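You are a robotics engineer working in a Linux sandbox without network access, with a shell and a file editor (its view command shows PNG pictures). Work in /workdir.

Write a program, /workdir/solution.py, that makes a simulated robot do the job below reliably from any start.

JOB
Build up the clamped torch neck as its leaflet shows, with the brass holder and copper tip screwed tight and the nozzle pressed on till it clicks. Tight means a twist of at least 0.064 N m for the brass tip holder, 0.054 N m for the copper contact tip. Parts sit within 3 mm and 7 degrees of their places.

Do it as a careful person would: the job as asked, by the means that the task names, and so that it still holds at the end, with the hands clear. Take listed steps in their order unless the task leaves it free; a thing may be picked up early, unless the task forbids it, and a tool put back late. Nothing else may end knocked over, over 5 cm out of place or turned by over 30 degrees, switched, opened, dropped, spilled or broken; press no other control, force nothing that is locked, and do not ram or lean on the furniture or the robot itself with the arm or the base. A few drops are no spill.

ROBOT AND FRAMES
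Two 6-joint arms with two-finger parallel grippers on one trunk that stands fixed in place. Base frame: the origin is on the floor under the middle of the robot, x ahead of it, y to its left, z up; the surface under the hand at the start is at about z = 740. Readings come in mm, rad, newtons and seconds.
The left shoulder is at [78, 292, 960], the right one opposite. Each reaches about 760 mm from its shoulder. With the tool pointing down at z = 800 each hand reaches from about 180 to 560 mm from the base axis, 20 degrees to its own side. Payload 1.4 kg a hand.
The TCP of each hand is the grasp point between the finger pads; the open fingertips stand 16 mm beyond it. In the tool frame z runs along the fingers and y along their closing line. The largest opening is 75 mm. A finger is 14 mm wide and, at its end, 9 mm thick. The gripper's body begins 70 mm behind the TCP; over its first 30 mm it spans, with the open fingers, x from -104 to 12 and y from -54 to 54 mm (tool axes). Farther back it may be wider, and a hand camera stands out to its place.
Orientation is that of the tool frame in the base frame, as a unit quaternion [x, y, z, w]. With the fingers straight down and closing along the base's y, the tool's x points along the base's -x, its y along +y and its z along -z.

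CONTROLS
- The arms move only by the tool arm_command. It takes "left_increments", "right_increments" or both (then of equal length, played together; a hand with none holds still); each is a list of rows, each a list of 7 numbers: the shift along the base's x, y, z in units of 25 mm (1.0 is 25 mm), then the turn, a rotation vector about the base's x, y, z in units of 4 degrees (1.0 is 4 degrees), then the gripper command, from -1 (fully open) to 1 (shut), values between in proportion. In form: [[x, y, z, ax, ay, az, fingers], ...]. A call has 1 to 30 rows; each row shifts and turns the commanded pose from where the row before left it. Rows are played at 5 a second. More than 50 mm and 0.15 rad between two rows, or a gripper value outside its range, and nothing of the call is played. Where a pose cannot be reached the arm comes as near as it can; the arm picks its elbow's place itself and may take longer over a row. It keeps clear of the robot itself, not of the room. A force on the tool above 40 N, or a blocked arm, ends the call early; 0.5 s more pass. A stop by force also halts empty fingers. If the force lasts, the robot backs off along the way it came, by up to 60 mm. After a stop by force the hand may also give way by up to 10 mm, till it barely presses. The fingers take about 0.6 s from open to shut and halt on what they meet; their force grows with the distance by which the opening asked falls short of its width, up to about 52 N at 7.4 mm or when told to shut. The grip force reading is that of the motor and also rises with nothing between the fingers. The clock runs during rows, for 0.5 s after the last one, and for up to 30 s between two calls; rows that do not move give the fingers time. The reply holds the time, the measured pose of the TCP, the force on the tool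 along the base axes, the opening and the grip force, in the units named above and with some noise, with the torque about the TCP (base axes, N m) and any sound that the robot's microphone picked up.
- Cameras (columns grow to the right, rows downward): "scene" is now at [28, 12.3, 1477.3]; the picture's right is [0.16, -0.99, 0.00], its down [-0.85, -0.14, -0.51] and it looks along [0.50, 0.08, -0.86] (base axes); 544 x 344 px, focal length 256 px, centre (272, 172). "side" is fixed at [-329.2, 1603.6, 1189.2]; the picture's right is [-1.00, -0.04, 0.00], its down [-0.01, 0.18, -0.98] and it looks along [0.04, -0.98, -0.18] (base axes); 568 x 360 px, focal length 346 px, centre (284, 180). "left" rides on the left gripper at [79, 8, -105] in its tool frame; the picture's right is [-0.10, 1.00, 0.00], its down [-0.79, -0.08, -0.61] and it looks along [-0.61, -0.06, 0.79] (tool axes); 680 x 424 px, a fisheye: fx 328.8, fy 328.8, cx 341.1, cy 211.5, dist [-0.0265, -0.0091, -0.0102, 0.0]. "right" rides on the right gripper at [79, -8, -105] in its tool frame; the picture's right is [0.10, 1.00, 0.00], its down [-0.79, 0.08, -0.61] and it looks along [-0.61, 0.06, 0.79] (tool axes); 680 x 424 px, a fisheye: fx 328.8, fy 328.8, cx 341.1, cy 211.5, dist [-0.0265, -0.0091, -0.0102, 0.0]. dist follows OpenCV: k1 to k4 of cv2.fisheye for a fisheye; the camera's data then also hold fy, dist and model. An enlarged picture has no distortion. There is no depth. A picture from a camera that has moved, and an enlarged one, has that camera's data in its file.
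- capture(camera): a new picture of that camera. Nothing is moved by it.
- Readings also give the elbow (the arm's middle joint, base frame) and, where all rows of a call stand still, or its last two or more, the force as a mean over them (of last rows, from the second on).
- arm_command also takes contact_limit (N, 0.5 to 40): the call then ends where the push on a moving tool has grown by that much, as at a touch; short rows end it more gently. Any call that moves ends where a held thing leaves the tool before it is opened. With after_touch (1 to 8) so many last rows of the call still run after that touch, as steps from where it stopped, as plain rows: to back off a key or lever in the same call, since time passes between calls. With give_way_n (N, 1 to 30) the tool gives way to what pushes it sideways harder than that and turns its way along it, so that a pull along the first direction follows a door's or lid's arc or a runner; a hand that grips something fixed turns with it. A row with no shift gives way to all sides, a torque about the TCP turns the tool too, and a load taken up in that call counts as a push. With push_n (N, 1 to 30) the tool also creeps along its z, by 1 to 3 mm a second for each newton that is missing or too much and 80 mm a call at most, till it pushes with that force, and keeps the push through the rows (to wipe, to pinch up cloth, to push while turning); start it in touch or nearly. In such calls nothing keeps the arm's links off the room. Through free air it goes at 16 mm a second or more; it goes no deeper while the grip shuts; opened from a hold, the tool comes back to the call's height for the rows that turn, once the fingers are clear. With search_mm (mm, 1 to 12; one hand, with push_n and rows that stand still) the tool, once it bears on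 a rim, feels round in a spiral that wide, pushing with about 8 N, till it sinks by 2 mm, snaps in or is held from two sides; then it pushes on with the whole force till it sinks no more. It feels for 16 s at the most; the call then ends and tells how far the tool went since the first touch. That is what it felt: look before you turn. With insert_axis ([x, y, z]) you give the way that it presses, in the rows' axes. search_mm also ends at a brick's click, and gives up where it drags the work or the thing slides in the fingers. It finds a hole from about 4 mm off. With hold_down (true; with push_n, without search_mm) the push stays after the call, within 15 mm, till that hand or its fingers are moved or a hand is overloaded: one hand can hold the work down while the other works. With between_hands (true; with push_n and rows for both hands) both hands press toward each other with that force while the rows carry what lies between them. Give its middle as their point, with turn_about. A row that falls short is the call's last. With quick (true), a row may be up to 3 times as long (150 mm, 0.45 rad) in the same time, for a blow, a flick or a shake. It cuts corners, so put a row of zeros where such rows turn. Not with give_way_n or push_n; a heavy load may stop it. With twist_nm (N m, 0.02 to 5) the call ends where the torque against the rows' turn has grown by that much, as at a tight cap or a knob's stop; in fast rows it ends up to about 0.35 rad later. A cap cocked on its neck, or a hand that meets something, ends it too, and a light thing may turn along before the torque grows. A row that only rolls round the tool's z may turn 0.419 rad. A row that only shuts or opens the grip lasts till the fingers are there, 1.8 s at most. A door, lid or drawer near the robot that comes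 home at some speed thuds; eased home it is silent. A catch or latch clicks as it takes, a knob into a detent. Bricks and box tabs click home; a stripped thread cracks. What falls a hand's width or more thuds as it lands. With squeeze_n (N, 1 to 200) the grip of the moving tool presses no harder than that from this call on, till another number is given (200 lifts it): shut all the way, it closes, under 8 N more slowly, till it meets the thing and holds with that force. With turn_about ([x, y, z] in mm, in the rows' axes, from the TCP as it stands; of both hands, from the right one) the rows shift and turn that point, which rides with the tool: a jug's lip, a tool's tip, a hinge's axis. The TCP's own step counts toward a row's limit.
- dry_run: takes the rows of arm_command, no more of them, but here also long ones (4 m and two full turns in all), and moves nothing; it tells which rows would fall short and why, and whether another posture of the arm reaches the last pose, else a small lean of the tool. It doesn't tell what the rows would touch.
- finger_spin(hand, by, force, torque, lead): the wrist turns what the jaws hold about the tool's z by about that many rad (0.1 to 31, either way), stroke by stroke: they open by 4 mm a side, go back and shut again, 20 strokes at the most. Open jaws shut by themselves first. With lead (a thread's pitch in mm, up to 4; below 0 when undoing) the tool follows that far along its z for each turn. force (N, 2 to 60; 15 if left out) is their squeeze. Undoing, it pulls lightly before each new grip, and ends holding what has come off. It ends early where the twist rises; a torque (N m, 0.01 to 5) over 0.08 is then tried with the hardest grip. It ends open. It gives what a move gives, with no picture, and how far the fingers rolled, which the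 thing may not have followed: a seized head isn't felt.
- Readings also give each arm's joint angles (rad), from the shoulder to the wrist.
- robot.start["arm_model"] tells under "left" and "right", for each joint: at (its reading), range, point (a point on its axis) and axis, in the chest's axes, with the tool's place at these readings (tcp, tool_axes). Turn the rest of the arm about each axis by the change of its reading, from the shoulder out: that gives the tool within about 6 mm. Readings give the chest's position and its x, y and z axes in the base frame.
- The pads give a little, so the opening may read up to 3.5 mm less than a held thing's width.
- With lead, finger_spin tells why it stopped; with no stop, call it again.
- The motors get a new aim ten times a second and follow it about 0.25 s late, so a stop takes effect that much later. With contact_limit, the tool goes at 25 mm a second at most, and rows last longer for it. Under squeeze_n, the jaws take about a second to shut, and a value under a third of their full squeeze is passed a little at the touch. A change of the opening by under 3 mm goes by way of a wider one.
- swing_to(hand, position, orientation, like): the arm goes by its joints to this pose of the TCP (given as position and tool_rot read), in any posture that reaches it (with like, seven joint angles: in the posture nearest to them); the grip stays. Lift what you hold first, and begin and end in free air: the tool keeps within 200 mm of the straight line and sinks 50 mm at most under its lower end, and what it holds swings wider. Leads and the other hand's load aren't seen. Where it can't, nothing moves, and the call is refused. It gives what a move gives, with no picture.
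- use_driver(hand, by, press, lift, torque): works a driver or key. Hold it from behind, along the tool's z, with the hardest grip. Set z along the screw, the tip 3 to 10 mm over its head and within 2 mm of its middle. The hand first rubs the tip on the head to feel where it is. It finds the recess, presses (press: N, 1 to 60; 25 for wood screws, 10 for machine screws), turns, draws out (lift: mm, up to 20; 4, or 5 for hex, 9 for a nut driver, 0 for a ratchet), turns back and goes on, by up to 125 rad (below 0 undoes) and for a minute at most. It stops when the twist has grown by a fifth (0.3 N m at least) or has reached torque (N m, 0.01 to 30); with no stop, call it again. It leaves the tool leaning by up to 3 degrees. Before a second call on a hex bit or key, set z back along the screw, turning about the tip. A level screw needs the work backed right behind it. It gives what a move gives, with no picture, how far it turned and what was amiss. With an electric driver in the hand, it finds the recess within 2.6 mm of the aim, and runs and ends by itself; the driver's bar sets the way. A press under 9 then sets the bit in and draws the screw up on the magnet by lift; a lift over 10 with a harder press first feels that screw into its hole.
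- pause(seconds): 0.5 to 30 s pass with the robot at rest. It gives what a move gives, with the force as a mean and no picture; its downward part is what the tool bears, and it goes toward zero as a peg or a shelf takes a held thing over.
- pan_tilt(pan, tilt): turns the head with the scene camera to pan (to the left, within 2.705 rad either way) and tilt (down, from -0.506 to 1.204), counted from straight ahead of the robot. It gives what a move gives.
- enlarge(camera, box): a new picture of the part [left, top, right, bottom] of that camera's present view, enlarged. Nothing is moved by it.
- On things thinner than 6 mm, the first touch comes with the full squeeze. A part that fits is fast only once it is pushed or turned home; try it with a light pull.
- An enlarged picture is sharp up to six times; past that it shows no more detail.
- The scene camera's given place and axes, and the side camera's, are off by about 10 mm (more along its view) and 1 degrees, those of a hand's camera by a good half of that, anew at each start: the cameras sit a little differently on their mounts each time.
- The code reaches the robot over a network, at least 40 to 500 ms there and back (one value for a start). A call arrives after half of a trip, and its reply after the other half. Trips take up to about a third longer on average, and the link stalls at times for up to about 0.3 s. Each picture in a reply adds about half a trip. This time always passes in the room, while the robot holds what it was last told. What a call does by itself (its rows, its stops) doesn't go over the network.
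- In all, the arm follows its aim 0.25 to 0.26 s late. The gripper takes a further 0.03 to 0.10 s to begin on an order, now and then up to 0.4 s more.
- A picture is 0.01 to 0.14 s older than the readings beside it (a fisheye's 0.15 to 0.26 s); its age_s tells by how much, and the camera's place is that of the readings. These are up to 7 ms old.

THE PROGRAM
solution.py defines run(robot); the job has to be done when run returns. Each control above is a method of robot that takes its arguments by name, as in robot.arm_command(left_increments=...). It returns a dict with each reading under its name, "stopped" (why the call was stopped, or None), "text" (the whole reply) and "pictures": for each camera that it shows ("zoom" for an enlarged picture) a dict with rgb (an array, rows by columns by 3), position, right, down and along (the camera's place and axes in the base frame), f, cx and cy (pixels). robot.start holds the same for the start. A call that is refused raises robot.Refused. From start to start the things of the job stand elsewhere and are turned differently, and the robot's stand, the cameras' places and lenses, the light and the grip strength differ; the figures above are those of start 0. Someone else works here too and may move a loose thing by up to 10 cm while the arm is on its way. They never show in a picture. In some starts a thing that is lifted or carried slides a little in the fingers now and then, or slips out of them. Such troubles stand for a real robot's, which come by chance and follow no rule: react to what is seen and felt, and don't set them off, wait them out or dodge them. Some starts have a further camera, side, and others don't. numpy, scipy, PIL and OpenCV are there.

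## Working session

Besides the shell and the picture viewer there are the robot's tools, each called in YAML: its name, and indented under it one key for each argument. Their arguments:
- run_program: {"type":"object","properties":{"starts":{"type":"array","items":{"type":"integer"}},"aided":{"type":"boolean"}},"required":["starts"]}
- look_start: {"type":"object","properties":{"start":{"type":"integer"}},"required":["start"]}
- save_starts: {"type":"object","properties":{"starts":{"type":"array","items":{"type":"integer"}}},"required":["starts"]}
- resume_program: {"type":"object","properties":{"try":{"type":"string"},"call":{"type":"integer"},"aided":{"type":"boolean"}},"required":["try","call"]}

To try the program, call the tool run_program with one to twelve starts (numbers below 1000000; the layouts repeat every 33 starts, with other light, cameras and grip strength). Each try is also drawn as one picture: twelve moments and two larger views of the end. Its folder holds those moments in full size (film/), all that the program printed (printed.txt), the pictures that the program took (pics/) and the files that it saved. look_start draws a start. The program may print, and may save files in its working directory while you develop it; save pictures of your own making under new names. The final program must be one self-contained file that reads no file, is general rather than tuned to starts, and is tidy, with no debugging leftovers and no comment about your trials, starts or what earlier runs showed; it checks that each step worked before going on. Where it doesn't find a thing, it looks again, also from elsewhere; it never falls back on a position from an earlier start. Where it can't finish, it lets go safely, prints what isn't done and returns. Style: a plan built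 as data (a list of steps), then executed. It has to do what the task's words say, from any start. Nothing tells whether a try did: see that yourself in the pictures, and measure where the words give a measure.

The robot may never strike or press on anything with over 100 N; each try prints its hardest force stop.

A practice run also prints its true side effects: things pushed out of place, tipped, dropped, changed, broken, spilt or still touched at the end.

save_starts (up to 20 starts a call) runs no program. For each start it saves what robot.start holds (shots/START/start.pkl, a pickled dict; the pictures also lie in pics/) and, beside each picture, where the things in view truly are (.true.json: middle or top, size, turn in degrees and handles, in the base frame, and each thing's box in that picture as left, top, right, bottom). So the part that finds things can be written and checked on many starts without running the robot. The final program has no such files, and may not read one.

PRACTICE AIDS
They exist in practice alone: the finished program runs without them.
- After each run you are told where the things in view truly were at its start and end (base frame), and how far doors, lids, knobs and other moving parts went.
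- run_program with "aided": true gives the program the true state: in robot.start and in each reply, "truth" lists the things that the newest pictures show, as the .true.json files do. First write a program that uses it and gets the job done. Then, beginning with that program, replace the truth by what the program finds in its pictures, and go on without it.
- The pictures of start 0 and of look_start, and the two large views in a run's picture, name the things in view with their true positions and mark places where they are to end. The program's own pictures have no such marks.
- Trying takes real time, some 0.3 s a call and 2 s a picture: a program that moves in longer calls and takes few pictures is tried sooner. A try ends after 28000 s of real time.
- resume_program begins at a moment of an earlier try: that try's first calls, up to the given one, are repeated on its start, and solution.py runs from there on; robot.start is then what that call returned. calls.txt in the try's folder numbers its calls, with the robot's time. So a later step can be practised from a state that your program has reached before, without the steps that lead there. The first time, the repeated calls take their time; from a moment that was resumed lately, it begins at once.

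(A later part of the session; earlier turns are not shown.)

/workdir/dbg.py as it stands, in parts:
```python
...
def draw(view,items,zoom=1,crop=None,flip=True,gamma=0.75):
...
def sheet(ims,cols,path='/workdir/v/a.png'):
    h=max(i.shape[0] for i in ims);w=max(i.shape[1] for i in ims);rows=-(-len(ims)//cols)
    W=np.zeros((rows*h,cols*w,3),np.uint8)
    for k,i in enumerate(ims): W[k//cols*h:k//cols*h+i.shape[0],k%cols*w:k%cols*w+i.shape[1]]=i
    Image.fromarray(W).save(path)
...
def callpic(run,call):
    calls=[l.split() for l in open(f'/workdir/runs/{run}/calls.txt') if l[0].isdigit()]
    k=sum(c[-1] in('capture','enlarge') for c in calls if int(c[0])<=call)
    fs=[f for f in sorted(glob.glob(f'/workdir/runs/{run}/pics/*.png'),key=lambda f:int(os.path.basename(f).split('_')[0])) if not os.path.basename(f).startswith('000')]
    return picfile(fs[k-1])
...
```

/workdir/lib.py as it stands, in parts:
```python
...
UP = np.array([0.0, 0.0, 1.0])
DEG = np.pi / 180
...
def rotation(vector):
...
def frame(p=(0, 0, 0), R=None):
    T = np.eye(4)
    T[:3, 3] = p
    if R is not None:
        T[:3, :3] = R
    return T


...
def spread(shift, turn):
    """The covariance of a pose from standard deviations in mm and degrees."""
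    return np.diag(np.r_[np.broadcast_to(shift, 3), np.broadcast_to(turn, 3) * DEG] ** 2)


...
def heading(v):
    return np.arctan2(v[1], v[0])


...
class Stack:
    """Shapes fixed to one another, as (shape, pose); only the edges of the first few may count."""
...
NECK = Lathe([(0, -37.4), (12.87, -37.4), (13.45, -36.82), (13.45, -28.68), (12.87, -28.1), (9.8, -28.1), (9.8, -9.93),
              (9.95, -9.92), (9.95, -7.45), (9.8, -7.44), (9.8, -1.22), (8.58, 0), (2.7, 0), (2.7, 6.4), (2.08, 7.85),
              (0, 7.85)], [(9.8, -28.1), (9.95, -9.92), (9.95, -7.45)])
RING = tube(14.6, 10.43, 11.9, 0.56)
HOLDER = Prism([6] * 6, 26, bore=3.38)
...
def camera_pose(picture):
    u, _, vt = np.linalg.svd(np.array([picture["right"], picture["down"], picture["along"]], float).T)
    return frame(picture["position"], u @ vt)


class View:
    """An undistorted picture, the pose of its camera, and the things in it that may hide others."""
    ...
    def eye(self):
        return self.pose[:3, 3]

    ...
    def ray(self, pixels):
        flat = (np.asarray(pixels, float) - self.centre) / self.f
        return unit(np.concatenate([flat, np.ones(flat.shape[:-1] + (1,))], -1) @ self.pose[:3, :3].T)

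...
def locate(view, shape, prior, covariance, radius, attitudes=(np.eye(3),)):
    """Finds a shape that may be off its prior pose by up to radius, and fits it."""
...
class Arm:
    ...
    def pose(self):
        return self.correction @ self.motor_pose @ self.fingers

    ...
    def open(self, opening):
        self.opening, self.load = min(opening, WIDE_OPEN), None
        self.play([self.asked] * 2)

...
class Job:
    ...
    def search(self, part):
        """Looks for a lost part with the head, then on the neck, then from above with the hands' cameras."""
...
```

```bash
cd /workdir && cmp lib.py solution.py && grep -n -E "^(AIMS|SLIDE_IN|HOOK_ON|HOOK_OVER|HOLDER|NECK|SEATED|TIP) ?[=,]" -A2 solution.py; sed -n 372,474p solution.py; sed -n 573,656p solution.py; sed -n 697,740p solution.py; sed -n 1505,1545p solution.py; sed -n 305,336p solution.py
```

```text
292:NECK = Lathe([(0, -37.4), (12.87, -37.4), (13.45, -36.82), (13.45, -28.68), (12.87, -28.1), (9.8, -28.1), (9.8, -9.93),
293-              (9.95, -9.92), (9.95, -7.45), (9.8, -7.44), (9.8, -1.22), (8.58, 0), (2.7, 0), (2.7, 6.4), (2.08, 7.85),
294-              (0, 7.85)], [(9.8, -28.1), (9.95, -9.92), (9.95, -7.45)])
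--
296:HOLDER = Prism([6] * 6, 26, bore=3.38)
297-DIFFUSER = tube(9.78, 7.45, 24, 0.52)
298:TIP = Lathe([(0, 0), (2, 0), (2.87, 1.35), (2.87, 8.1), (4.95, 8.1), (4.95, 26), (3.15, 33.3), (2.55, 34), (0, 34)])
299-NOZZLE = Lathe([(10.6, 0), (12.8, 0), (13.5, 0.7), (13.5, 5.4), (13.6, 5.5), (13.6, 15.5), (13.5, 15.6), (13.5, 54),
300-                (10.2, 76), (7.9, 76), (10.6, 54)], [(13.6, 5.5), (13.6, 15.5), (10.2, 76), (7.9, 76)])
--
1734:AIMS = ((0, 0), (-1.5, 0), (0, 1.2), (0, -1.2), (1.5, 0), (-3, 0), (-1, 2.2), (-1, -2.2), (3, 0), (0, 0))
1735:SEATED = 1.3    # how far over its seat a part that is home may seem to be
1736-
1737-
--
1987:HOOK_ON = ((-3.5, 4, 15), (-3.5, -1.5, 15), (-0.5, -3, 15), (1.5, -4, 14), (1, -6.5, 6), (0.3, -9, 1))
1988:SLIDE_IN = ((-3, 3, 0), (-3, -1.5, 0), (-1.5, -3.5, 0), (1, -4, 0), (0, -6, 0))
1989:HOOK_OVER = ((-2.5, 4, 10), (-2.5, -1.2, 10), (-0.5, -2.5, 10), (1.5, -3.5, 9), (1, -6.5, 4), (0.3, -9, 1))
1990-
1991-
class Fit:
    """The pose at which shapes lie best on the edges in some views, given a prior pose and its covariance."""
    PIXEL_ERROR = 2.5
    THOROUGH, QUICK = ((14, 160), (9, 160), (4, 30), (2.5, 1)), ((12, 40), (5, 10))

    def __init__(self, pairs, prior, covariance, start=None, rounds=THOROUGH):
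        self.prior, self.stiffness = prior, np.linalg.inv(covariance)
        self.pose, self.score, self.count = prior if start is None else start, 0.0, 0
        self.information, self.random = np.zeros((6, 6)), np.random.default_rng(0)
        for reach, tries in rounds:
            found = [self.measure(view, shape, reach) for view, shape in pairs]
            found = [edges for edges in found if edges is not None]
            if sum(len(edges[0]) for edges in found) < 12:
                self.score = 0.0
                return
            self.improve(*(np.concatenate(column) for column in zip(*found)), reach, tries)

    def measure(self, view, shape, reach):
        points, pixels, normals = view.outline(shape, self.pose)
        if len(points):
            motions = list(np.eye(3)) + [np.cross(axis, points - self.pose[:3, 3]) for axis in np.eye(3)]
            slopes = [((view.project(points + 1e-4 * m) - pixels) * normals).sum(1) * 1e4 for m in motions]
            return np.array(slopes).T, *view.edges_near(pixels, normals, reach), self.crowd(view, points, pixels)

    @staticmethod
    def crowd(view, points, pixels):
        """How many edge points share each one's spot in the picture; together they count as one."""
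        spot = 0.3 * view.f / np.linalg.norm(points[0] - view.eye)
        return cKDTree(pixels).query_ball_point(pixels, spot, return_length=True)

    def improve(self, slopes, distance, clarity, crowd, reach, tries):
        """Pulls many scattered poses to the edges nearest them, and keeps the one that ends best."""
        self.count, stride = len(slopes), -(-len(slopes) // 160) if tries > 1 else 1
        slopes, distance, clarity, crowd = (column[::stride] for column in (slopes, distance, clarity, crowd))
        to_prior, worth = difference(self.prior, self.pose), stride / self.PIXEL_ERROR ** 2
        scatter = np.linalg.inv(slopes.T @ slopes / len(slopes) * (5 / reach) ** 2 + self.stiffness)
        steps = self.random.normal(size=(tries, 6)) @ np.linalg.cholesky(scatter).T
        steps *= np.linspace(0, 1.3, tries)[:, None]
        products = (slopes[:, :, None] * slopes[:, None]).reshape(-1, 36)
        for width in np.geomspace(0.3 * reach + 0.5, 0.9, 8):
            miss = (distance.T[:, None] - steps @ slopes.T).astype(np.float32)
            trust = clarity.T[:, None].astype(np.float32) / (1 + (miss / np.float32(width)) ** 2) ** 2
            trust *= trust.max(0) / (trust.sum(0) + 1e-6) * worth
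            information = (trust.sum(0) @ products).reshape(-1, 6, 6)
            pull = (trust * miss).sum(0) @ slopes + (to_prior - steps) @ self.stiffness
            steps = steps + np.linalg.solve(information + self.stiffness, pull[..., None])[..., 0]
        miss = distance.T[:, None] - steps @ slopes.T
        agreement = (clarity.T[:, None] * np.exp(-(miss / 1.2) ** 2)).max(0).sum(1)
        best = np.argmax(agreement * worth - 0.5 * (((steps - to_prior) @ self.stiffness) * (steps - to_prior)).sum(1))
        self.pose, self.information = nudged(self.pose, steps[best]), information[best]
        self.score = float(np.average((clarity.T * (abs(miss[:, best]) < 1.2)).max(0), weights=1 / crowd))


def candidates(view, shape, poses, radius):
    """Slides the outline of each pose over the picture; gives (match, moved pose), the best first."""
    found = []
    for pose in poses:
        distance = np.linalg.norm(pose[:3, 3] - view.eye)
        margin = int(radius * view.f / distance / view.shrink) + 1
        _, pixels, normals = view.outline(shape, pose, 1.0, whole=True, hidden=radius > 10)
        if len(pixels) < 12:
            continue
        cells = np.round((pixels + 0.5) / view.shrink - 0.5).astype(int)
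        low, size = cells.min(0), np.ptp(cells, axis=0) + 1
        if size.max() > 600:
            continue
        template = np.zeros((size[1], size[0], 2), np.float32)
        np.add.at(template, tuple((cells - low).T[::-1]),
                  np.c_[normals[:, 0] ** 2 - normals[:, 1] ** 2, 2 * normals[:, 0] * normals[:, 1]])
        window = cv2.warpAffine(view.field, np.c_[np.eye(2), margin - low], tuple(int(n) for n in size + 2 * margin))
        _, match, _, place = cv2.minMaxLoc(cv2.matchTemplate(window, template, cv2.TM_CCORR) / len(pixels))
        sight = view.ray(view.project(pose[:3, 3]) + (np.array(place) - margin) * view.shrink)
        found.append((match, frame(view.eye + sight * distance, pose[:3, :3])))
    return sorted(found, key=lambda item: -item[0])


def locate(view, shape, prior, covariance, radius, attitudes=(np.eye(3),)):
    """Finds a shape that may be off its prior pose by up to radius, and fits it."""
    sight = prior[:3, 3] - view.eye
    steps = int(radius / (0.025 * np.linalg.norm(sight)) + 0.8)
    poses = [frame(view.eye + sight * 1.025 ** k, prior[:3, :3] @ R)
             for k in range(-steps, steps + 1) for R in attitudes]
    starts = [pose for _, pose in candidates(view, shape, poses, radius)[:4]] or [prior]
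    fits = [Fit([(view, shape)], frame(prior[:3, 3], pose[:3, :3]), covariance, pose, Fit.QUICK) for pose in starts]
    best = max(fits, key=lambda fit: fit.score)
    return Fit([(view, shape)], best.prior, covariance, best.pose)


# ---------------------------------------------------------------- the arms' kinematics

LIMITS = np.array([[-2.583, 3.019], [-1.535, 2.059], [0.035, 3.054], [-1.535, 1.535], [0.035, 3.106], [-2.059, 2.059]])
LINKS = np.array([[20, 0, 0], [0, 0, 264], [245, 0, 60], [0, 0, -74], [0, 0, 0], [-44, 0, -166.3]])
HOME = np.array([0, 0, 90, 90, 90, 0]) * DEG
STRAIGHT_ELBOW = np.arctan2(60, 245)
FINGERS_DOWN = np.diag([-1.0, 1.0, -1.0])
SHOULDER_PLAY = 0.12 * DEG
STIFFNESS = np.array([360e3, 360e3, 360e3, 18e3, 11e3, 9e3])    # N mm for a radian


def leaning(yaw, lean):
    """Fingers pointing down and, by lean, towards the heading yaw; the closing line is level."""
    return rotation(yaw * UP) @ rotation([0, -lean, 0]) @ FINGERS_DOWN

class Part:
    """A part of the torch. Its frame sits in the middle of its foot, with z along its axis."""
    name: str
    shape: object
    width: float
    length: float
    band: tuple         # the stretch of its length that has the full width
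    low: float          # how far over its foot the fingertips grip it best
    tint: tuple         # log(red / green) and log(green / blue) against the table's grey
    reversible: bool    # whether it looks the same with either end down
    mouth: float        # where its foot meets what it goes on; this and the next are heights over the neck's top face
    loose: float        # where it comes to rest by its own weight
    seat: float         # where it ends
    way: tuple          # how its foot goes on, as (mm forwards, mm over the mouth, degrees leaning back)
    pose: np.ndarray = None     # where it was last seen; None while it is held or lost
    lifted: bool = False
    mounted: bool = False
    end_known: bool = False     # whether it has turned out that only this end of it will do as its foot
    tried: list = field(default_factory=list)   # hand poses with which it has been fetched
    letdowns: list = field(default_factory=list)    # places where it seemed to be but could not be had

    @property
    def radius(self):
        return self.width / 2 / (np.cos(30 * DEG) if self.shape is HOLDER else 1)

    def span(self, hold):
        """The least and the most that it measures between the fingers, with this pose in their frame."""
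        return (self.length, self.length) if abs(hold[1, 2]) > 0.7 else (self.width, 2 * self.radius)

    def middle(self, pose):
        return carry(pose, [0, 0, self.length / 2])

    def about(self, middle, R):
        """The pose with this middle and attitude."""
        return frame(middle - R[:, 2] * self.length / 2, R)

    def end_for_end(self, pose):
        return pose @ frame(self.length * UP, FINGERS_DOWN)

    def tries(self, hand):
        """How often it has been fetched with much the same hand pose."""
        return sum(math.dist(hand[:3, 3], other[:3, 3]) < 25 and angle_between(hand, other) < 0.3
                   for other in self.tried)

    def lose(self):
        self.letdowns.append(self.middle(self.pose))
        self.pose = None

    def ends(self, pose):
        return carry(pose, [[0, 0, 0], [0, 0, self.length]])

    def skin(self, depth=0.0):
        """Points just under the outer surface."""
        rim = circle(1, 0, 1)[2] * (self.width / 2 - depth)
        return np.vstack([rim + z * UP for z in np.linspace(self.band[0] + depth, self.band[1] - depth, 4)])

    def spheres(self):
        size = min(self.radius, self.length / 2, 6.0)
        rim = circle(1, 0, 1)[2][::2] * (self.radius - size)
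        heights = np.linspace(size, self.length - size, int(self.length / 10) + 2)
        return np.array([np.r_[p + z * UP, size] for z in heights for p in rim])

    def depth(self, R):
        """How far its lowest point is below its middle, in this attitude."""
        return -((np.vstack([self.skin(), self.ends(frame())]) - self.length / 2 * UP) @ R[2]).min()

    def level(self, R):
        """The attitude made exactly upright, or exactly lying with x downwards, if it nearly is."""
        axis = R[:, 2]
        if abs(axis[2]) < 0.1:
            return lying(heading(axis))
        return swing(axis, np.sign(axis[2]) * UP) @ R if abs(axis[2]) > 0.99 else R

    def spins(self):
        """Turns about its axis that change its outline."""
        return [rotation(a * DEG * UP) for a in ((0, 20, -20) if self.shape is HOLDER else (0,))]

    def attitudes(self, tilt):
        """The ways in which it can rest with its axis at this angle from the vertical."""
        if tilt == 0:
            return self.spins() + [FINGERS_DOWN] * (self.shape is NOZZLE)
        headings = range(0, 180 if tilt == 90 and self.reversible else 360, 15 if tilt == 90 else 24)
        return [lying(a * DEG, tilt * DEG) for a in headings]

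class Bench:
    """What is known of the bench: the neck's frame (x towards the leaflet), the peg board and the parts."""
    PEGS = ((-125, 8.7, 26), (0, 8.5, 18), (60, 6, 20), (125, 2.7, 18))
    ROBOT_STAND = frame([50, 0, 798])
    LEADS = ((-120, -700, -143), (125, 394, 22))

    def __init__(self, parts):
        self.parts, self.neck, self.board = parts, None, None

    @property
    def top(self):
        return self.neck[:3, 3]

    @property
    def summit(self):
        """How high the neck's stud, or the highest part on it, stands over its top face."""
        return max([8.0] + [part.loose + part.length for part in self.parts if part.mounted])

    def spots(self, xs, ys):
        """Points on the table, from distances behind the neck and to its left."""
        return carry(self.neck, [[x, y, -NECK_HEIGHT] for x in xs for y in ys])

    def inland(self, points):
        """How far points are from the table's front edge and its left one, over which a part could roll."""
        x, y, _ = carry(inverse(self.neck), points).T
        return np.minimum(x + 272, 235 - y)

    def stack(self, shown=None):
        """The neck with the parts that are on it."""
        return Stack([(NECK, frame())] + [(part.shape, inverse(self.neck) @ part.pose)
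                                          for part in self.parts if part.mounted], shown)

    def scenery(self, neck=True):
        """Everything known that can hide something, as (shape, pose)."""
        things = [(PLATE, self.neck), (NECK, self.neck)] * neck + [(BOARD, self.board)]
        things += [(part.shape, part.pose) for part in self.parts if neck or not part.mounted]
        return [thing for thing in things if thing[1] is not None]

    def hidden(self, part, pose, eye):
        """The share of a part that other things hide from an eye."""
        things = Stack(self.scenery() + [(STAND, self.ROBOT_STAND)])
        return things.hides(carry(pose, part.skin(1.0)[::3]), eye, skip=part.shape).mean()

    def floor(self, point, R):
def grip(spin, lean, low, bite=12.0):
    """The fingers in a part's frame: low is their tips' height over its foot, bite their reach past its axis."""
    R = leaning(0, lean)
    tips = FINGERTIP @ R.T
    return spun(spin) @ frame([bite - tips[:, 0].max(), 0, low - tips[:, 2].min()], R)


def within_pads(x, z):
    """How far a point of the tool frame is inside the pads' outline."""
    return np.min([7 - x, 16 - z, 0.7 * (21 + x - z), z + 12], 0)


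def purchase(part, hand):
    """How many mm of a part's length lie well between the pads."""
    x, _, z = carry(inverse(hand), np.arange(*part.band)[:, None] * UP).T
    return np.clip(within_pads(x, z) / 2.5, 0, 1).sum()


def poised(hold, foot):
    """The hand pose that has its part's foot in this frame, the fingers leaning towards the frame's x."""
    hand = inverse(hold)
    return foot @ spun(np.pi / 2 - heading(hand[:3, 1])) @ hand


def stance(arm, part, hold):
    """The reach that an arm has to spare in putting a held part on, and the best frame for it on the neck's top."""
    bench, body, found = arm.bench, hand_spheres(30, arm.chain.sign)[FINGER_SPHERES:], []
    steepest = rotation([0, -max(key[2] for key in part.way) * DEG, 0])
    feet = [frame((bench.summit + 20) * UP), frame(part.mouth * UP, steepest), frame(part.loose * UP)]
    for turn in (0, 15, -15, 30, -30, 45, -45):
        base = spun(arm.outward(bench.top) + turn * DEG, bench.top)
        hands = [poised(hold, base @ foot) for foot in feet]
        room = min(bench.clearance(placed(body, hand)) for hand in hands)
        found.append((min(arm.reach(*hands), 0.25, (room - 6) / 50) - abs(turn) / 1500, base))
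    return max(found, key=lambda item: item[0])


def over_table(hand, spheres=hand_spheres(10, 0)):
    """Whether a hand points downwards and is wholly above the table."""
    return hand[2, 2] < -0.2 and (spheres[:, :3] @ hand[2, :3] - spheres[:, 3]).min() + hand[2, 3] > TABLE

def camera_pose(picture):
    u, _, vt = np.linalg.svd(np.array([picture["right"], picture["down"], picture["along"]], float).T)
    return frame(picture["position"], u @ vt)


class View:
    """An undistorted picture, the pose of its camera, and the things in it that may hide others."""

    def __init__(self, picture, pose, blockers=(), shrink=3):
        self.rgb, self.pose, self.blockers, self.shrink = np.asarray(picture["rgb"]), pose, list(blockers), shrink
        self.f, self.centre = picture["f"], np.array([picture["cx"], picture["cy"]]) - 0.5
        smooth = cv2.GaussianBlur(self.rgb.astype(np.float32), (0, 0), 1.0)
        self.level = cv2.GaussianBlur(smooth.mean(-1), (0, 0), 3) + 25
        self.gradient = [cv2.Sobel(smooth, -1, 1 - k, k) / 8 for k in (0, 1)]
        self.small = cv2.resize(self.rgb.astype(np.float32), None, fx=1 / shrink, fy=1 / shrink,
                                interpolation=cv2.INTER_AREA)
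        gx, gy = (cv2.Sobel(np.log(self.small + 25), -1, 1 - k, k) / 8 for k in (0, 1))
        xx, yy, xy = (gx * gx).sum(-1), (gy * gy).sum(-1), (gx * gy).sum(-1)
        self.field = (np.dstack([xx - yy, 2 * xy]) / (xx + yy + 0.02 ** 2)[..., None]).astype(np.float32)

    @property
    def eye(self):
        return self.pose[:3, 3]

    def project(self, points):
        local = (points - self.eye) @ self.pose[:3, :3]
        return self.centre + self.f * local[..., :2] / local[..., 2:]

    def ray(self, pixels):
        flat = (np.asarray(pixels, float) - self.centre) / self.f
        return unit(np.concatenate([flat, np.ones(flat.shape[:-1] + (1,))], -1) @ self.pose[:3, :3].T)
```

```bash
cd /workdir && python - <<'E'
from dbg import *
ims=[]
for c in (431,432,459,460,465,470):
    p=callpic('066_start243',c)
    print(c,{k:(np.round(v,2) if not isinstance(v,str) else v) for k,v in p.items() if k!='rgb'},p['rgb'].shape)
    im=(255*(p['rgb']/255.)**0.7).astype(np.uint8)[::-1,::-1].copy()
    cv2.putText(im,str(c),(5,20),0,.7,(255,255,0));ims.append(im)
sheet(ims,3)
E
```

```text
431 {'position': array([ 410.7, -124. ,  858.7]), 'right': array([-0.47,  0.88, -0.09]), 'down': array([-0.37, -0.11,  0.92]), 'along': array([0.8 , 0.47, 0.37]), 'f': np.float64(914.7), 'cx': np.float64(343.8), 'cy': np.float64(708.9), 'age_s': np.float64(0.18)} (680, 680, 3)
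432 {'position': array([ 410.7, -124. ,  858.7]), 'right': array([-0.47,  0.88, -0.09]), 'down': array([-0.37, -0.11,  0.92]), 'along': array([0.8 , 0.47, 0.37]), 'f': np.float64(1888.3), 'cx': np.float64(404.0), 'cy': np.float64(436.9), 'age_s': np.float64(0.18)} (680, 680, 3)
459 {'position': array([ 411. , -122. ,  859.1]), 'right': array([-0.48,  0.87, -0.09]), 'down': array([-0.37, -0.11,  0.92]), 'along': array([0.8 , 0.48, 0.37]), 'f': np.float64(910.3), 'cx': np.float64(350.6), 'cy': np.float64(706.3), 'age_s': np.float64(0.2)} (680, 680, 3)
460 {'position': array([ 411. , -122. ,  859.1]), 'right': array([-0.48,  0.87, -0.09]), 'down': array([-0.37, -0.11,  0.92]), 'along': array([0.8 , 0.48, 0.37]), 'f': np.float64(1888.3), 'cx': np.float64(404.0), 'cy': np.float64(436.9), 'age_s': np.float64(0.2)} (680, 680, 3)
465 {'position': array([ 415.8, -120. ,  848.9]), 'right': array([-0.48,  0.87, -0.09]), 'down': array([-0.38, -0.12,  0.92]), 'along': array([0.79, 0.48, 0.39]), 'f': np.float64(1888.3), 'cx': np.float64(404.0), 'cy': np.float64(436.9), 'age_s': np.float64(0.18)} (680, 680, 3)
470 {'position': array([ 375.5, -141.7,  857.9]), 'right': array([-0.48,  0.87, -0.09]), 'down': array([-0.37, -0.11,  0.92]), 'along': array([0.79, 0.48, 0.37]), 'f': np.float64(1190.9), 'cx': np.float64(368.3), 'cy': np.float64(819.8), 'age_s': np.float64(0.18)} (680, 680, 3)
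```

View /workdir/v/a.png

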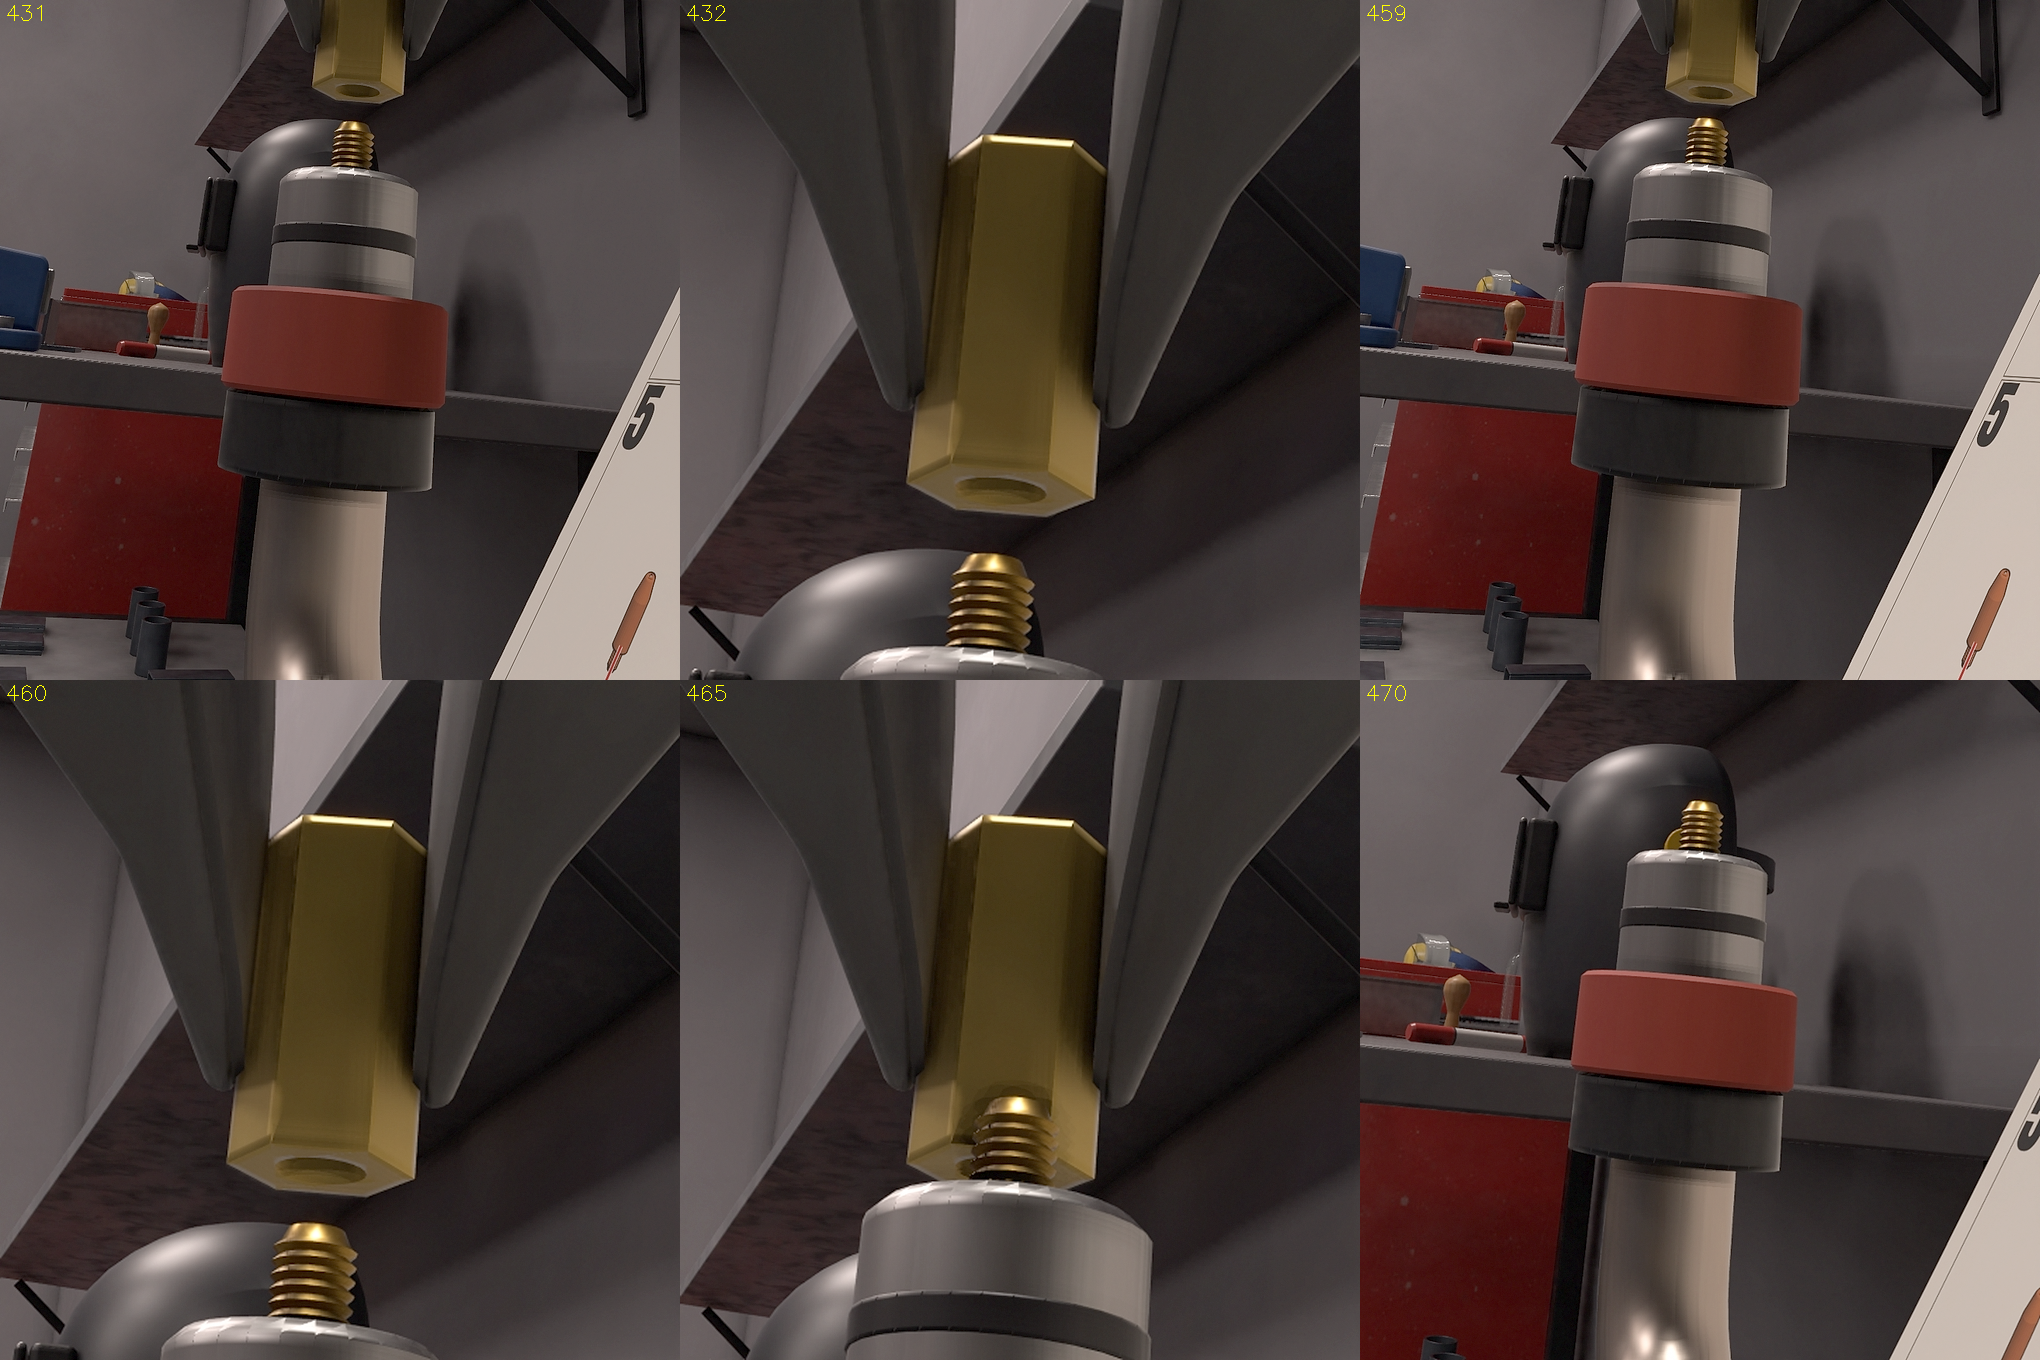

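```bash
cd /workdir && cat > t37.py <<'E'
from dbg import *
run='066_start243'
def view(c):
    p=callpic(run,c);return View(p,camera_pose(p))
def ray_pose(v,px,d,R=np.eye(3)):
    return frame(v.eye+v.ray(px)*d,R)
ims=[]
ringstack=Stack([(NECK,frame()),(RING,frame(-28*UP))],1)
for cn,ch in ((431,432),(438,439),(445,446),(452,453),(459,460)):
    v=view(cn)
    prior=ray_pose(v,[680-350,680-180],128)
    n=locate(v,ringstack,prior,spread(8,4),10)
    w=view(ch);w.blockers=[]
    out=[]
    for d in (120,126,132,138):
        pr=ray_pose(w,[680-322,680-490],d,rotation(heading(w.pose[:3,2])*UP+30*DEG*UP))
        f=locate(w,HOLDER,pr,spread(4,[4,4,10]),2,[rotation(a*DEG*UP) for a in(0,20,-20)])
        Rr=rotation(-heading(w.pose[:3,2])*UP)
        out.append(f)
        print(cn,'neck d %.1f s %.2f'%(np.linalg.norm(n.pose[:3,3]-v.eye),n.score),np.degrees(n.pose[:2,2]),'holder d %.1f s %.2f'%(np.linalg.norm(f.pose[:3,3]-w.eye),f.score),Rr@(f.pose[:3,3]-n.pose[:3,3]),np.degrees(f.pose[:2,2]),np.degrees(heading(f.pose[:3,0])))
    f=max(out,key=lambda f:f.score)
    if cn in(431,459): ims+=[draw(v,[(ringstack,n.pose)]),draw(w,[(HOLDER,f.pose)]),draw(w,[(HOLDER,out[0].pose)])]
sheet(ims,3)
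E
python t37.py
```

```text
431 neck d 133.9 s 0.82 [ 0.63 -0.41] holder d 126.0 s 0.52 [-10.25  -0.39  10.21] [ 0.32 -0.35] 79.4875807505223
431 neck d 133.9 s 0.82 [ 0.63 -0.41] holder d 132.4 s 0.58 [-4.04 -0.41 12.04] [-0.96 -1.02] 82.83745504418012
431 neck d 133.9 s 0.82 [ 0.63 -0.41] holder d 138.4 s 0.75 [ 1.79 -0.14 13.33] [1.59 0.5 ] 86.26760816648223
431 neck d 133.9 s 0.82 [ 0.63 -0.41] holder d 138.4 s 0.75 [ 1.81 -0.14 13.33] [1.58 0.5 ] 86.26256072853204
438 neck d 136.8 s 0.84 [ 0.51 -0.59] holder d 115.0 s 0.44 [-23.67   0.8    7.05] [ 0.4  -0.08] 85.46698663859549
438 neck d 136.8 s 0.84 [ 0.51 -0.59] holder d 131.8 s 0.58 [-7.53 -0.75 11.65] [ 0.32 -0.32] 82.87100014099003
438 neck d 136.8 s 0.84 [ 0.51 -0.59] holder d 138.4 s 0.75 [-1.13 -0.49 13.15] [1.83 0.64] 86.41439441975945
438 neck d 136.8 s 0.84 [ 0.51 -0.59] holder d 138.4 s 0.75 [-1.09 -0.49 13.16] [1.81 0.63] 86.41581185108923
445 neck d 133.1 s 0.81 [ 0.64 -0.45] holder d 124.5 s 0.52 [-10.88   1.23  10.12] [ 0.12 -0.15] 79.640622816233
445 neck d 133.1 s 0.81 [ 0.64 -0.45] holder d 132.4 s 0.58 [-3.32  1.21 12.3 ] [-1.   -0.74] 83.5839316155631
445 neck d 133.1 s 0.81 [ 0.64 -0.45] holder d 138.4 s 0.73 [ 2.55  1.48 13.59] [1.52 0.85] 87.09554657559218
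445 neck d 133.1 s 0.81 [ 0.64 -0.45] holder d 138.4 s 0.74 [ 2.58  1.47 13.59] [1.51 0.84] 87.09016333357084
452 neck d 133.0 s 0.82 [ 0.73 -0.41] holder d 120.9 s 0.45 [-14.29   0.78   9.6 ] [-0.03 -0.3 ] 82.60372609297146
452 neck d 133.0 s 0.82 [ 0.73 -0.41] holder d 132.5 s 0.58 [-3.17 -1.53 12.75] [-0.78 -0.95] 82.96634098863667
452 neck d 133.0 s 0.82 [ 0.73 -0.41] holder d 138.4 s 0.73 [ 2.58 -1.26 14.  ] [1.76 0.56] 86.37557871447277
452 neck d 133.0 s 0.82 [ 0.73 -0.41] holder d 138.4 s 0.73 [ 2.6  -1.26 14.01] [1.75 0.56] 86.35902842529859
459 neck d 136.8 s 0.73 [1.81 0.73] holder d 121.0 s 0.47 [-17.76   2.11   8.36] [-0.07 -0.32] 82.76639616093064
459 neck d 136.8 s 0.73 [1.81 0.73] holder d 132.2 s 0.59 [-7.05 -0.2  11.41] [-0.87 -0.97] 83.12163196427801
459 neck d 136.8 s 0.73 [1.81 0.73] holder d 138.4 s 0.74 [-0.99  0.07 12.73] [1.72 0.62] 86.63645150768987
459 neck d 136.8 s 0.73 [1.81 0.73] holder d 138.4 s 0.73 [-0.97  0.07 12.74] [1.71 0.61] 86.63408169002118
```

```bash
cd /workdir && ls runs/*/log.txt | wc -l; ls -d runs/05[4-6]* runs/060* | head -60 | tr '\n' ' '; grep -h "held" runs/056_start87/log.txt | head -40; python - <<'E'
import glob,re,collections,numpy as np
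S=collections.defaultdict(list)
for f in sorted(glob.glob('/workdir/runs/05[4-6]*/log.txt')+glob.glob('/workdir/runs/060*/log.txt')):
    for l in open(f):
        m=re.search(r'see (.*?) held \[(.*?)\] ([\d.]+) (\d+)',l)
        if m: S[m[1]].append((float(m[3]),np.linalg.norm(np.array(m[2].split(),float)[:3])))
for k,v in S.items():
    v=np.array(v);print(k,len(v),np.percentile(v[:,0],[1,5,10,25,50,75,95]).round(2),np.percentile(v[:,1],[50,75,90,95,99]).round(1))
E
```

```text
115
runs/054_start111 runs/054_start146 runs/054_start53 runs/054_start54 runs/054_start55 runs/054_start56 runs/054_start57 runs/054_start58 runs/054_start59 runs/054_start60 runs/054_start61 runs/054_start62 runs/055_start63 runs/055_start65 runs/055_start67 runs/055_start69 runs/055_start71 runs/055_start73 runs/055_start75 runs/055_start77 runs/055_start79 runs/055_start81 runs/055_start83 runs/055_start85 runs/056_start86 runs/056_start87 runs/056_start88 runs/056_start89 runs/056_start90 runs/056_start91 runs/056_start92 runs/056_start93 runs/056_start94 runs/056_start95 runs/056_start96 runs/056_start97 runs/060_start12 runs/060_start209 runs/060_start31 runs/060_start39 [69 112s]   see insulator ring held [-1.45 -0.86  1.49 -0.11  0.1   0.88] 0.87 300 | rel [-122.17  123.59  -96.8 ] gap 27.1 ([445.0, 203.0, 788.0], 0.0, 44, [771.0, 805.0])
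[74 119s]   see insulator ring held [ 0.15  0.12 -1.02  0.86  1.24  0.  ] 0.95 296 | rel [ 1.11  1.84 28.68] gap 26.8 ([558.0, 76.0, 917.0], -40.0, 1, [911.0, 924.0])
[78 124s]   see insulator ring held [ 0.01 -0.18 -0.04 -0.05  0.03  0.  ] 0.92 298 | rel [-0.52  0.37 13.53] gap 26.8 ([556.0, 75.0, 902.0], -40.0, 0, [896.0, 908.0])
[83 130s]   see insulator ring held [ 0.11  0.03 -0.01  0.02 -0.02  0.12] 0.94 298 | rel [-3.29  0.51  6.02] gap 26.8 ([552.0, 76.0, 895.0], -41.0, 15, [884.0, 905.0])
[88 142s]   see insulator ring held [-0.32  0.34 -0.02  0.1  -0.14  0.  ] 0.86 216 | rel [ -0.28   0.87 -27.51] gap 26.8 ([556.0, 75.0, 862.0], -40.0, 0, [856.0, 868.0])
[108 172s]   see brass tip holder held [-0.42  0.21 -0.02  0.11  0.2   0.15] 0.86 212 | rel [ -69.62  -14.57 -108.96] gap 10.6 ([487.0, 62.0, 786.0], 5.0, 1, [773.0, 799.0])
[113 180s]   see brass tip holder held [ 0.03 -0.01 -0.02  0.09  0.22 -0.06] 0.80 212 | rel [-0.67 -0.32 27.54] gap 10.6 ([556.0, 74.0, 923.0], 6.0, 0, [910.0, 936.0])
[117 184s]   see brass tip holder held [ 0.02 -0.01 -0.   -0.03  0.02  0.14] 0.88 212 | rel [-1.04 -0.18 16.4 ] gap 10.6 ([556.0, 74.0, 912.0], 6.0, 0, [899.0, 925.0])
[122 190s]   see brass tip holder held [ 0.    0.    0.    0.01 -0.   -0.  ] 0.90 212 | rel [-3.39  1.16 12.85] gap 10.6 ([554.0, 76.0, 909.0], 6.0, 0, [896.0, 922.0])
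[127 199s]   see brass tip holder held [ 0.03  0.   -0.    0.02 -0.03  0.03] 0.90 212 | rel [-1.04  1.1   2.54] gap 10.6 ([556.0, 75.0, 899.0], 6.0, 0, [886.0, 912.0])
[263 445s]   see gas diffuser held [-1.65 -0.36  0.28 -0.1   1.1   0.  ] 0.94 206 | rel [-151.42 -125.54  -96.32] gap 18.0 ([406.0, -48.0, 798.0], -67.0, 1, [786.0, 810.0])
[268 453s]   see gas diffuser held [-0.01  0.01  0.04 -0.16 -0.14 -0.  ] 0.94 207 | rel [-0.96 -0.45 50.58] gap 18.0 ([555.0, 75.0, 945.0], -91.0, 1, [933.0, 958.0])
[272 458s]   see gas diffuser held [-0.04  0.03 -0.    0.02  0.02 -0.  ] 0.91 205 | rel [-0.04 -0.77 36.43] gap 18.0 ([556.0, 74.0, 931.0], -91.0, 0, [919.0, 943.0])
[277 464s]   see gas diffuser held [ 0.11 -0.08  0.03 -0.16 -0.22 -0.24] 0.90 207 | rel [-3.57  1.   31.98] gap 18.0 ([550.0, 77.0, 926.0], -92.0, 15, [911.0, 941.0])
[282 476s]   see gas diffuser held [-0.18  0.1  -0.09  0.12  0.18  0.  ] 0.94 155 | rel [-0.04  0.41  1.37] gap 18.0 ([556.0, 75.0, 896.0], -91.0, 0, [884.0, 908.0])
[302 507s]   see copper contact tip held [-0.47 -0.18 -0.44  0.34 -0.54  0.  ] 0.92 92 | rel [-181.33  183.57 -109.75] gap 7.7 ([378.0, 259.0, 790.0], -59.0, 0, [773.0, 807.0])
[307 516s]   see copper contact tip held [ 0.61 -0.69 -1.5  -0.4   0.65  0.  ] 0.93 98 | rel [-0.33 -0.51 47.88] gap 8.5 ([556.0, 75.0, 948.0], -108.0, 2, [931.0, 965.0])
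[311 521s]   see copper contact tip held [ 0.1  -0.01 -0.04  0.13 -0.04 -0.  ] 0.90 97 | rel [ 0.13 -0.06 36.15] gap 8.5 ([556.0, 75.0, 936.0], -108.0, 2, [919.0, 953.0])
[316 526s]   see copper contact tip held [ 0.03  0.03 -0.    0.1  -0.05 -0.  ] 0.88 98 | rel [-2.59  0.29 31.98] gap 8.5 ([554.0, 75.0, 932.0], -108.0, 2, [915.0, 949.0])
[321 536s]   see copper contact tip held [-0.01  0.06  0.15  0.02 -0.24  0.  ] 0.94 74 | rel [ 0.03  0.33 20.77] gap 8.5 ([556.0, 75.0, 921.0], -108.0, 0, [904.0, 938.0])
[514 868s]   see nozzle held [-0.88 -0.11 -1.67 -0.42 -0.69 -0.  ] 0.43 385 | rel [ -80.75 -154.3  -113.89] gap 25.8 ([474.0, -77.0, 796.0], -75.0, 1, [758.0, 834.0])
[515 868s]   see nozzle held [ -2.7    0.25 -12.23   0.22   1.02   0.01] 0.80 424 | rel [ -82.53 -153.94 -124.44] gap 25.8 ([474.0, -77.0, 796.0], -75.0, 1, [758.0, 834.0])
[520 878s]   see nozzle held [ 1.36 -0.77  0.27 -0.34 -0.5   0.  ] 0.86 419 | rel [-2.42 -0.63 75.75] gap 25.8 ([553.0, 75.0, 996.0], -99.0, 1, [958.0, 1034.0])
[524 882s]   see nozzle held [ 0.14 -0.11  0.01 -0.15 -0.18  0.  ] 0.85 420 | rel [-1.15 -0.66 63.01] gap 25.8 ([554.0, 75.0, 984.0], -99.0, 1, [946.0, 1022.0])
[529 890s]   see nozzle held [-0.02 -0.01 -0.01 -0.03  0.04 -0.01] 0.83 421 | rel [-2.32 -0.01 28.43] gap 25.8 ([547.0, 78.0, 948.0], -100.0, 10, [908.0, 989.0])
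[534 902s]   see nozzle held [ 0.02 -0.08 -0.11 -0.05 -0.15 -0.  ] 0.83 419 | rel [-0.43  0.07 -2.18] gap 25.8 ([555.0, 75.0, 919.0], -99.0, 0, [881.0, 957.0])
insulator ring 212 [0.82 0.85 0.87 0.9  0.93 0.95 0.97] [0.2 0.8 1.5 1.8 2.4]
brass tip holder 244 [0.73 0.78 0.8  0.85 0.89 0.93 0.97] [0.1 0.4 1.2 1.6 4. ]
gas diffuser 212 [0.75 0.81 0.85 0.91 0.95 0.96 0.98] [0.1 0.6 1.4 2.2 4.3]
copper contact tip 220 [0.64 0.72 0.8  0.86 0.9  0.93 0.98] [0.2 0.5 1.2 1.5 7.1]
nozzle 244 [0.31 0.43 0.68 0.72 0.76 0.81 0.88] [ 0.5  1.   2.2  9.4 12.5]
```

```bash
cd /workdir && sed -n 1738,1784p solution.py; sed -n 187,236p solution.py; cat ed.py; cat lg.sh; nproc
```

```text
def pick_up(arms, arm, part, grasp, place):
    """Looks at a part from close by, grips it and lifts it; gives where to set it down on the way, if need be."""
    arm.shift = np.zeros(3)
    try:
        for _ in range(3):
            arm.opening = grasp.opening
            arm.travel(grasp.hover)
            sight_loose(arm, part, 16)
            fetch = plan_fetch(arms, part, [arm], grasp.hand)
            if fetch is None:
                raise Trouble(f"the {arm.side} hand finds no grip on the {part.name}")
            former, (_, grasp, place) = grasp, fetch
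            if angle_between(former.hand, grasp.hand) < 20 * DEG:
                break
        else:
            raise Trouble(f"it is not clear how the {part.name} lies")
    finally:
        part.tried.append(grasp.hand)
    part.pose, arm.opening = grasp.foot, grasp.opening
    arm.line(grasp.hover, 8, trim=0.5)
    arm.line(backed(grasp.hand, CLOSE_LOOK), 6, trim=0.5)
    sight_loose(arm, part, 5)
    arm.line(backed(grasp.hand, 5), 3, trim=0.5)
    arm.settle(grasp.hand, 2)
    if abs(part.pose[2, 2]) < 0.1 and carry(grasp.hand, FINGERTIP)[:, 2].min() > part.pose[2, 3] - 6:
        arm.touch_down(grasp.hand, 9, 0.0)
    hold, part.pose = inverse(raised(grasp.hand, arm.pose[2, 3] - grasp.hand[2, 3])) @ part.pose, None
    arm.close_on(part, hold, FULL_SQUEEZE)
    arm.load, arm.hold, part.lifted = part, hold, True
    arm.line(raised(grasp.hand, 35), 6, trim=0.5)
    measure_hold(arm)
    return place


def push_clear(arm, part, start, shift):
    """Pushes a part along the bench with the shut fingertips; it has to be looked for after that."""
    arm.shift, arm.opening = np.zeros(3), 24.0
    arm.travel(backed(start, 36))
    sight_loose(arm, part, 16)
    arm.open(PUSHING_GAP)
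    arm.line(backed(start, 5), 3, trim=0.5)
    arm.settle(start, 2)
    part.pose = None
    arm.line(frame(shift) @ arm.aim, 2)
    arm.withdraw(backed(frame(-6 * unit(shift)) @ arm.aim, 45))


class Prism:
    """A bar along z whose sides stand at even angles, this far from its axis; the first one faces x."""

    def __init__(self, sides, length, bore=None, stride=1):
        self.length, self.bore, self.stride, self.count = length, bore, stride, len(sides)
        angle = np.arange(self.count) * 2 * np.pi / self.count
        self.faces = np.vstack([np.c_[np.cos(angle), np.sin(angle), 0 * angle], UP, -UP])
        self.limits = np.r_[sides, length, 0]
        meeting = [[k, (k + 1) % self.count, -1] for k in range(self.count)]
        self.corners = np.array([np.linalg.solve(self.faces[three], self.limits[three] - 0.07) for three in meeting])

    def hides(self, points, eye):
        return behind_convex(points, eye, self.faces, self.limits - 0.1)

    def edges(self, eye, step):
        *facing, top, bottom = self.faces @ eye > self.limits
        low, high, sides = self.corners, self.corners + (self.length - 0.15) * UP, range(self.count)
        pairs = [(low[k - 1], high[k - 1]) for k in sides if facing[k - 1] or facing[k]]
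        pairs += [(high[k - 1], high[k]) for k in sides if facing[k] or top]
        pairs += [(low[k - 1], low[k]) for k in sides if facing[k] or bottom]
        holes = [circle(self.bore, z, step)[:2] for z, seen in ((self.length, top), (0, bottom)) if seen and self.bore]
        return joined([segments(pairs, step * self.stride)] + holes)


def tube(outer, bore, length, bevel):
    rims = [(r, z) for r in (outer, bore) for z in (bevel, length - bevel)]
    return Lathe([(bore + bevel, 0), (outer - bevel, 0), (outer, bevel), (outer, length - bevel),
                  (outer - bevel, length), (bore + bevel, length), (bore, length - bevel), (bore, bevel)], bevels=rims)


class Fingers:
    """The two fingertips in the tool frame, at a given opening."""
    OUTER = (((7, 2.97, 15), (7, 7.82, -12)), ((7, 8.9, -14), (7, 16.36, -32)), ((6.5, 0.3, 16), (6.5, 2.3, 16)))
    INNER = (((6, 0, 16), (-4, 0, 16)), ((-6, -0.11, 14.5), (-30, 0.94, -9)))
    FACES = np.array([[0, -1, 0], [1, 0, 0], [0, 0, 1], [-0.7, 0, 0.71], [0, 0.96, 0.27], [0, 0, -1]])
    LIMITS = np.array([0.3, 7.8, 16.8, 15.4, 7.8, 70])

    def __init__(self, gap):
        self.half = np.array([0, gap / 2, 0])

    def hides(self, points, eye):
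        return np.any([behind_convex(points * side - self.half, eye * side - self.half, self.FACES, self.LIMITS)
                       for side in ([1, 1, 1], [1, -1, 1])], 0)

    def edges(self, eye, step):
        pairs = []
        for side in (1, -1):
            lines = self.OUTER + (self.INNER if side * eye[1] < self.half[1] - 3 else ())
            pairs += [(np.array(line) + self.half) * [1, side, 1] for line in lines]
        return segments(pairs, step, 0.4)
def sub(path, old, new, count=1):
    s=open(path).read()
    assert s.count(old)>=1, (path, old)
    open(path,'w').write(s.replace(old,new,count))
#!/bin/bash
# lg.sh START [from to] [grep pattern]: part of the last log of that start (or of the run folder given)
f=/workdir/runs/$1/log.txt; [ -f $f ] || f=$(ls /workdir/runs/*_start$1/log.txt | tail -1)
awk -v a=${2:-0} -v b=${3:-99999} '{n=substr($1,2)+0} n>=a&&n<=b' $f | grep -v 'so far' | grep -E "${4:-.}" | sed -E 's/ +/ /g; s/\[ /[/g; s/ \]/]/g; s/\.0([],])/\1/g; s/insulator |brass tip |copper contact |gas //' | cut -c1-${W:-170}
2
```

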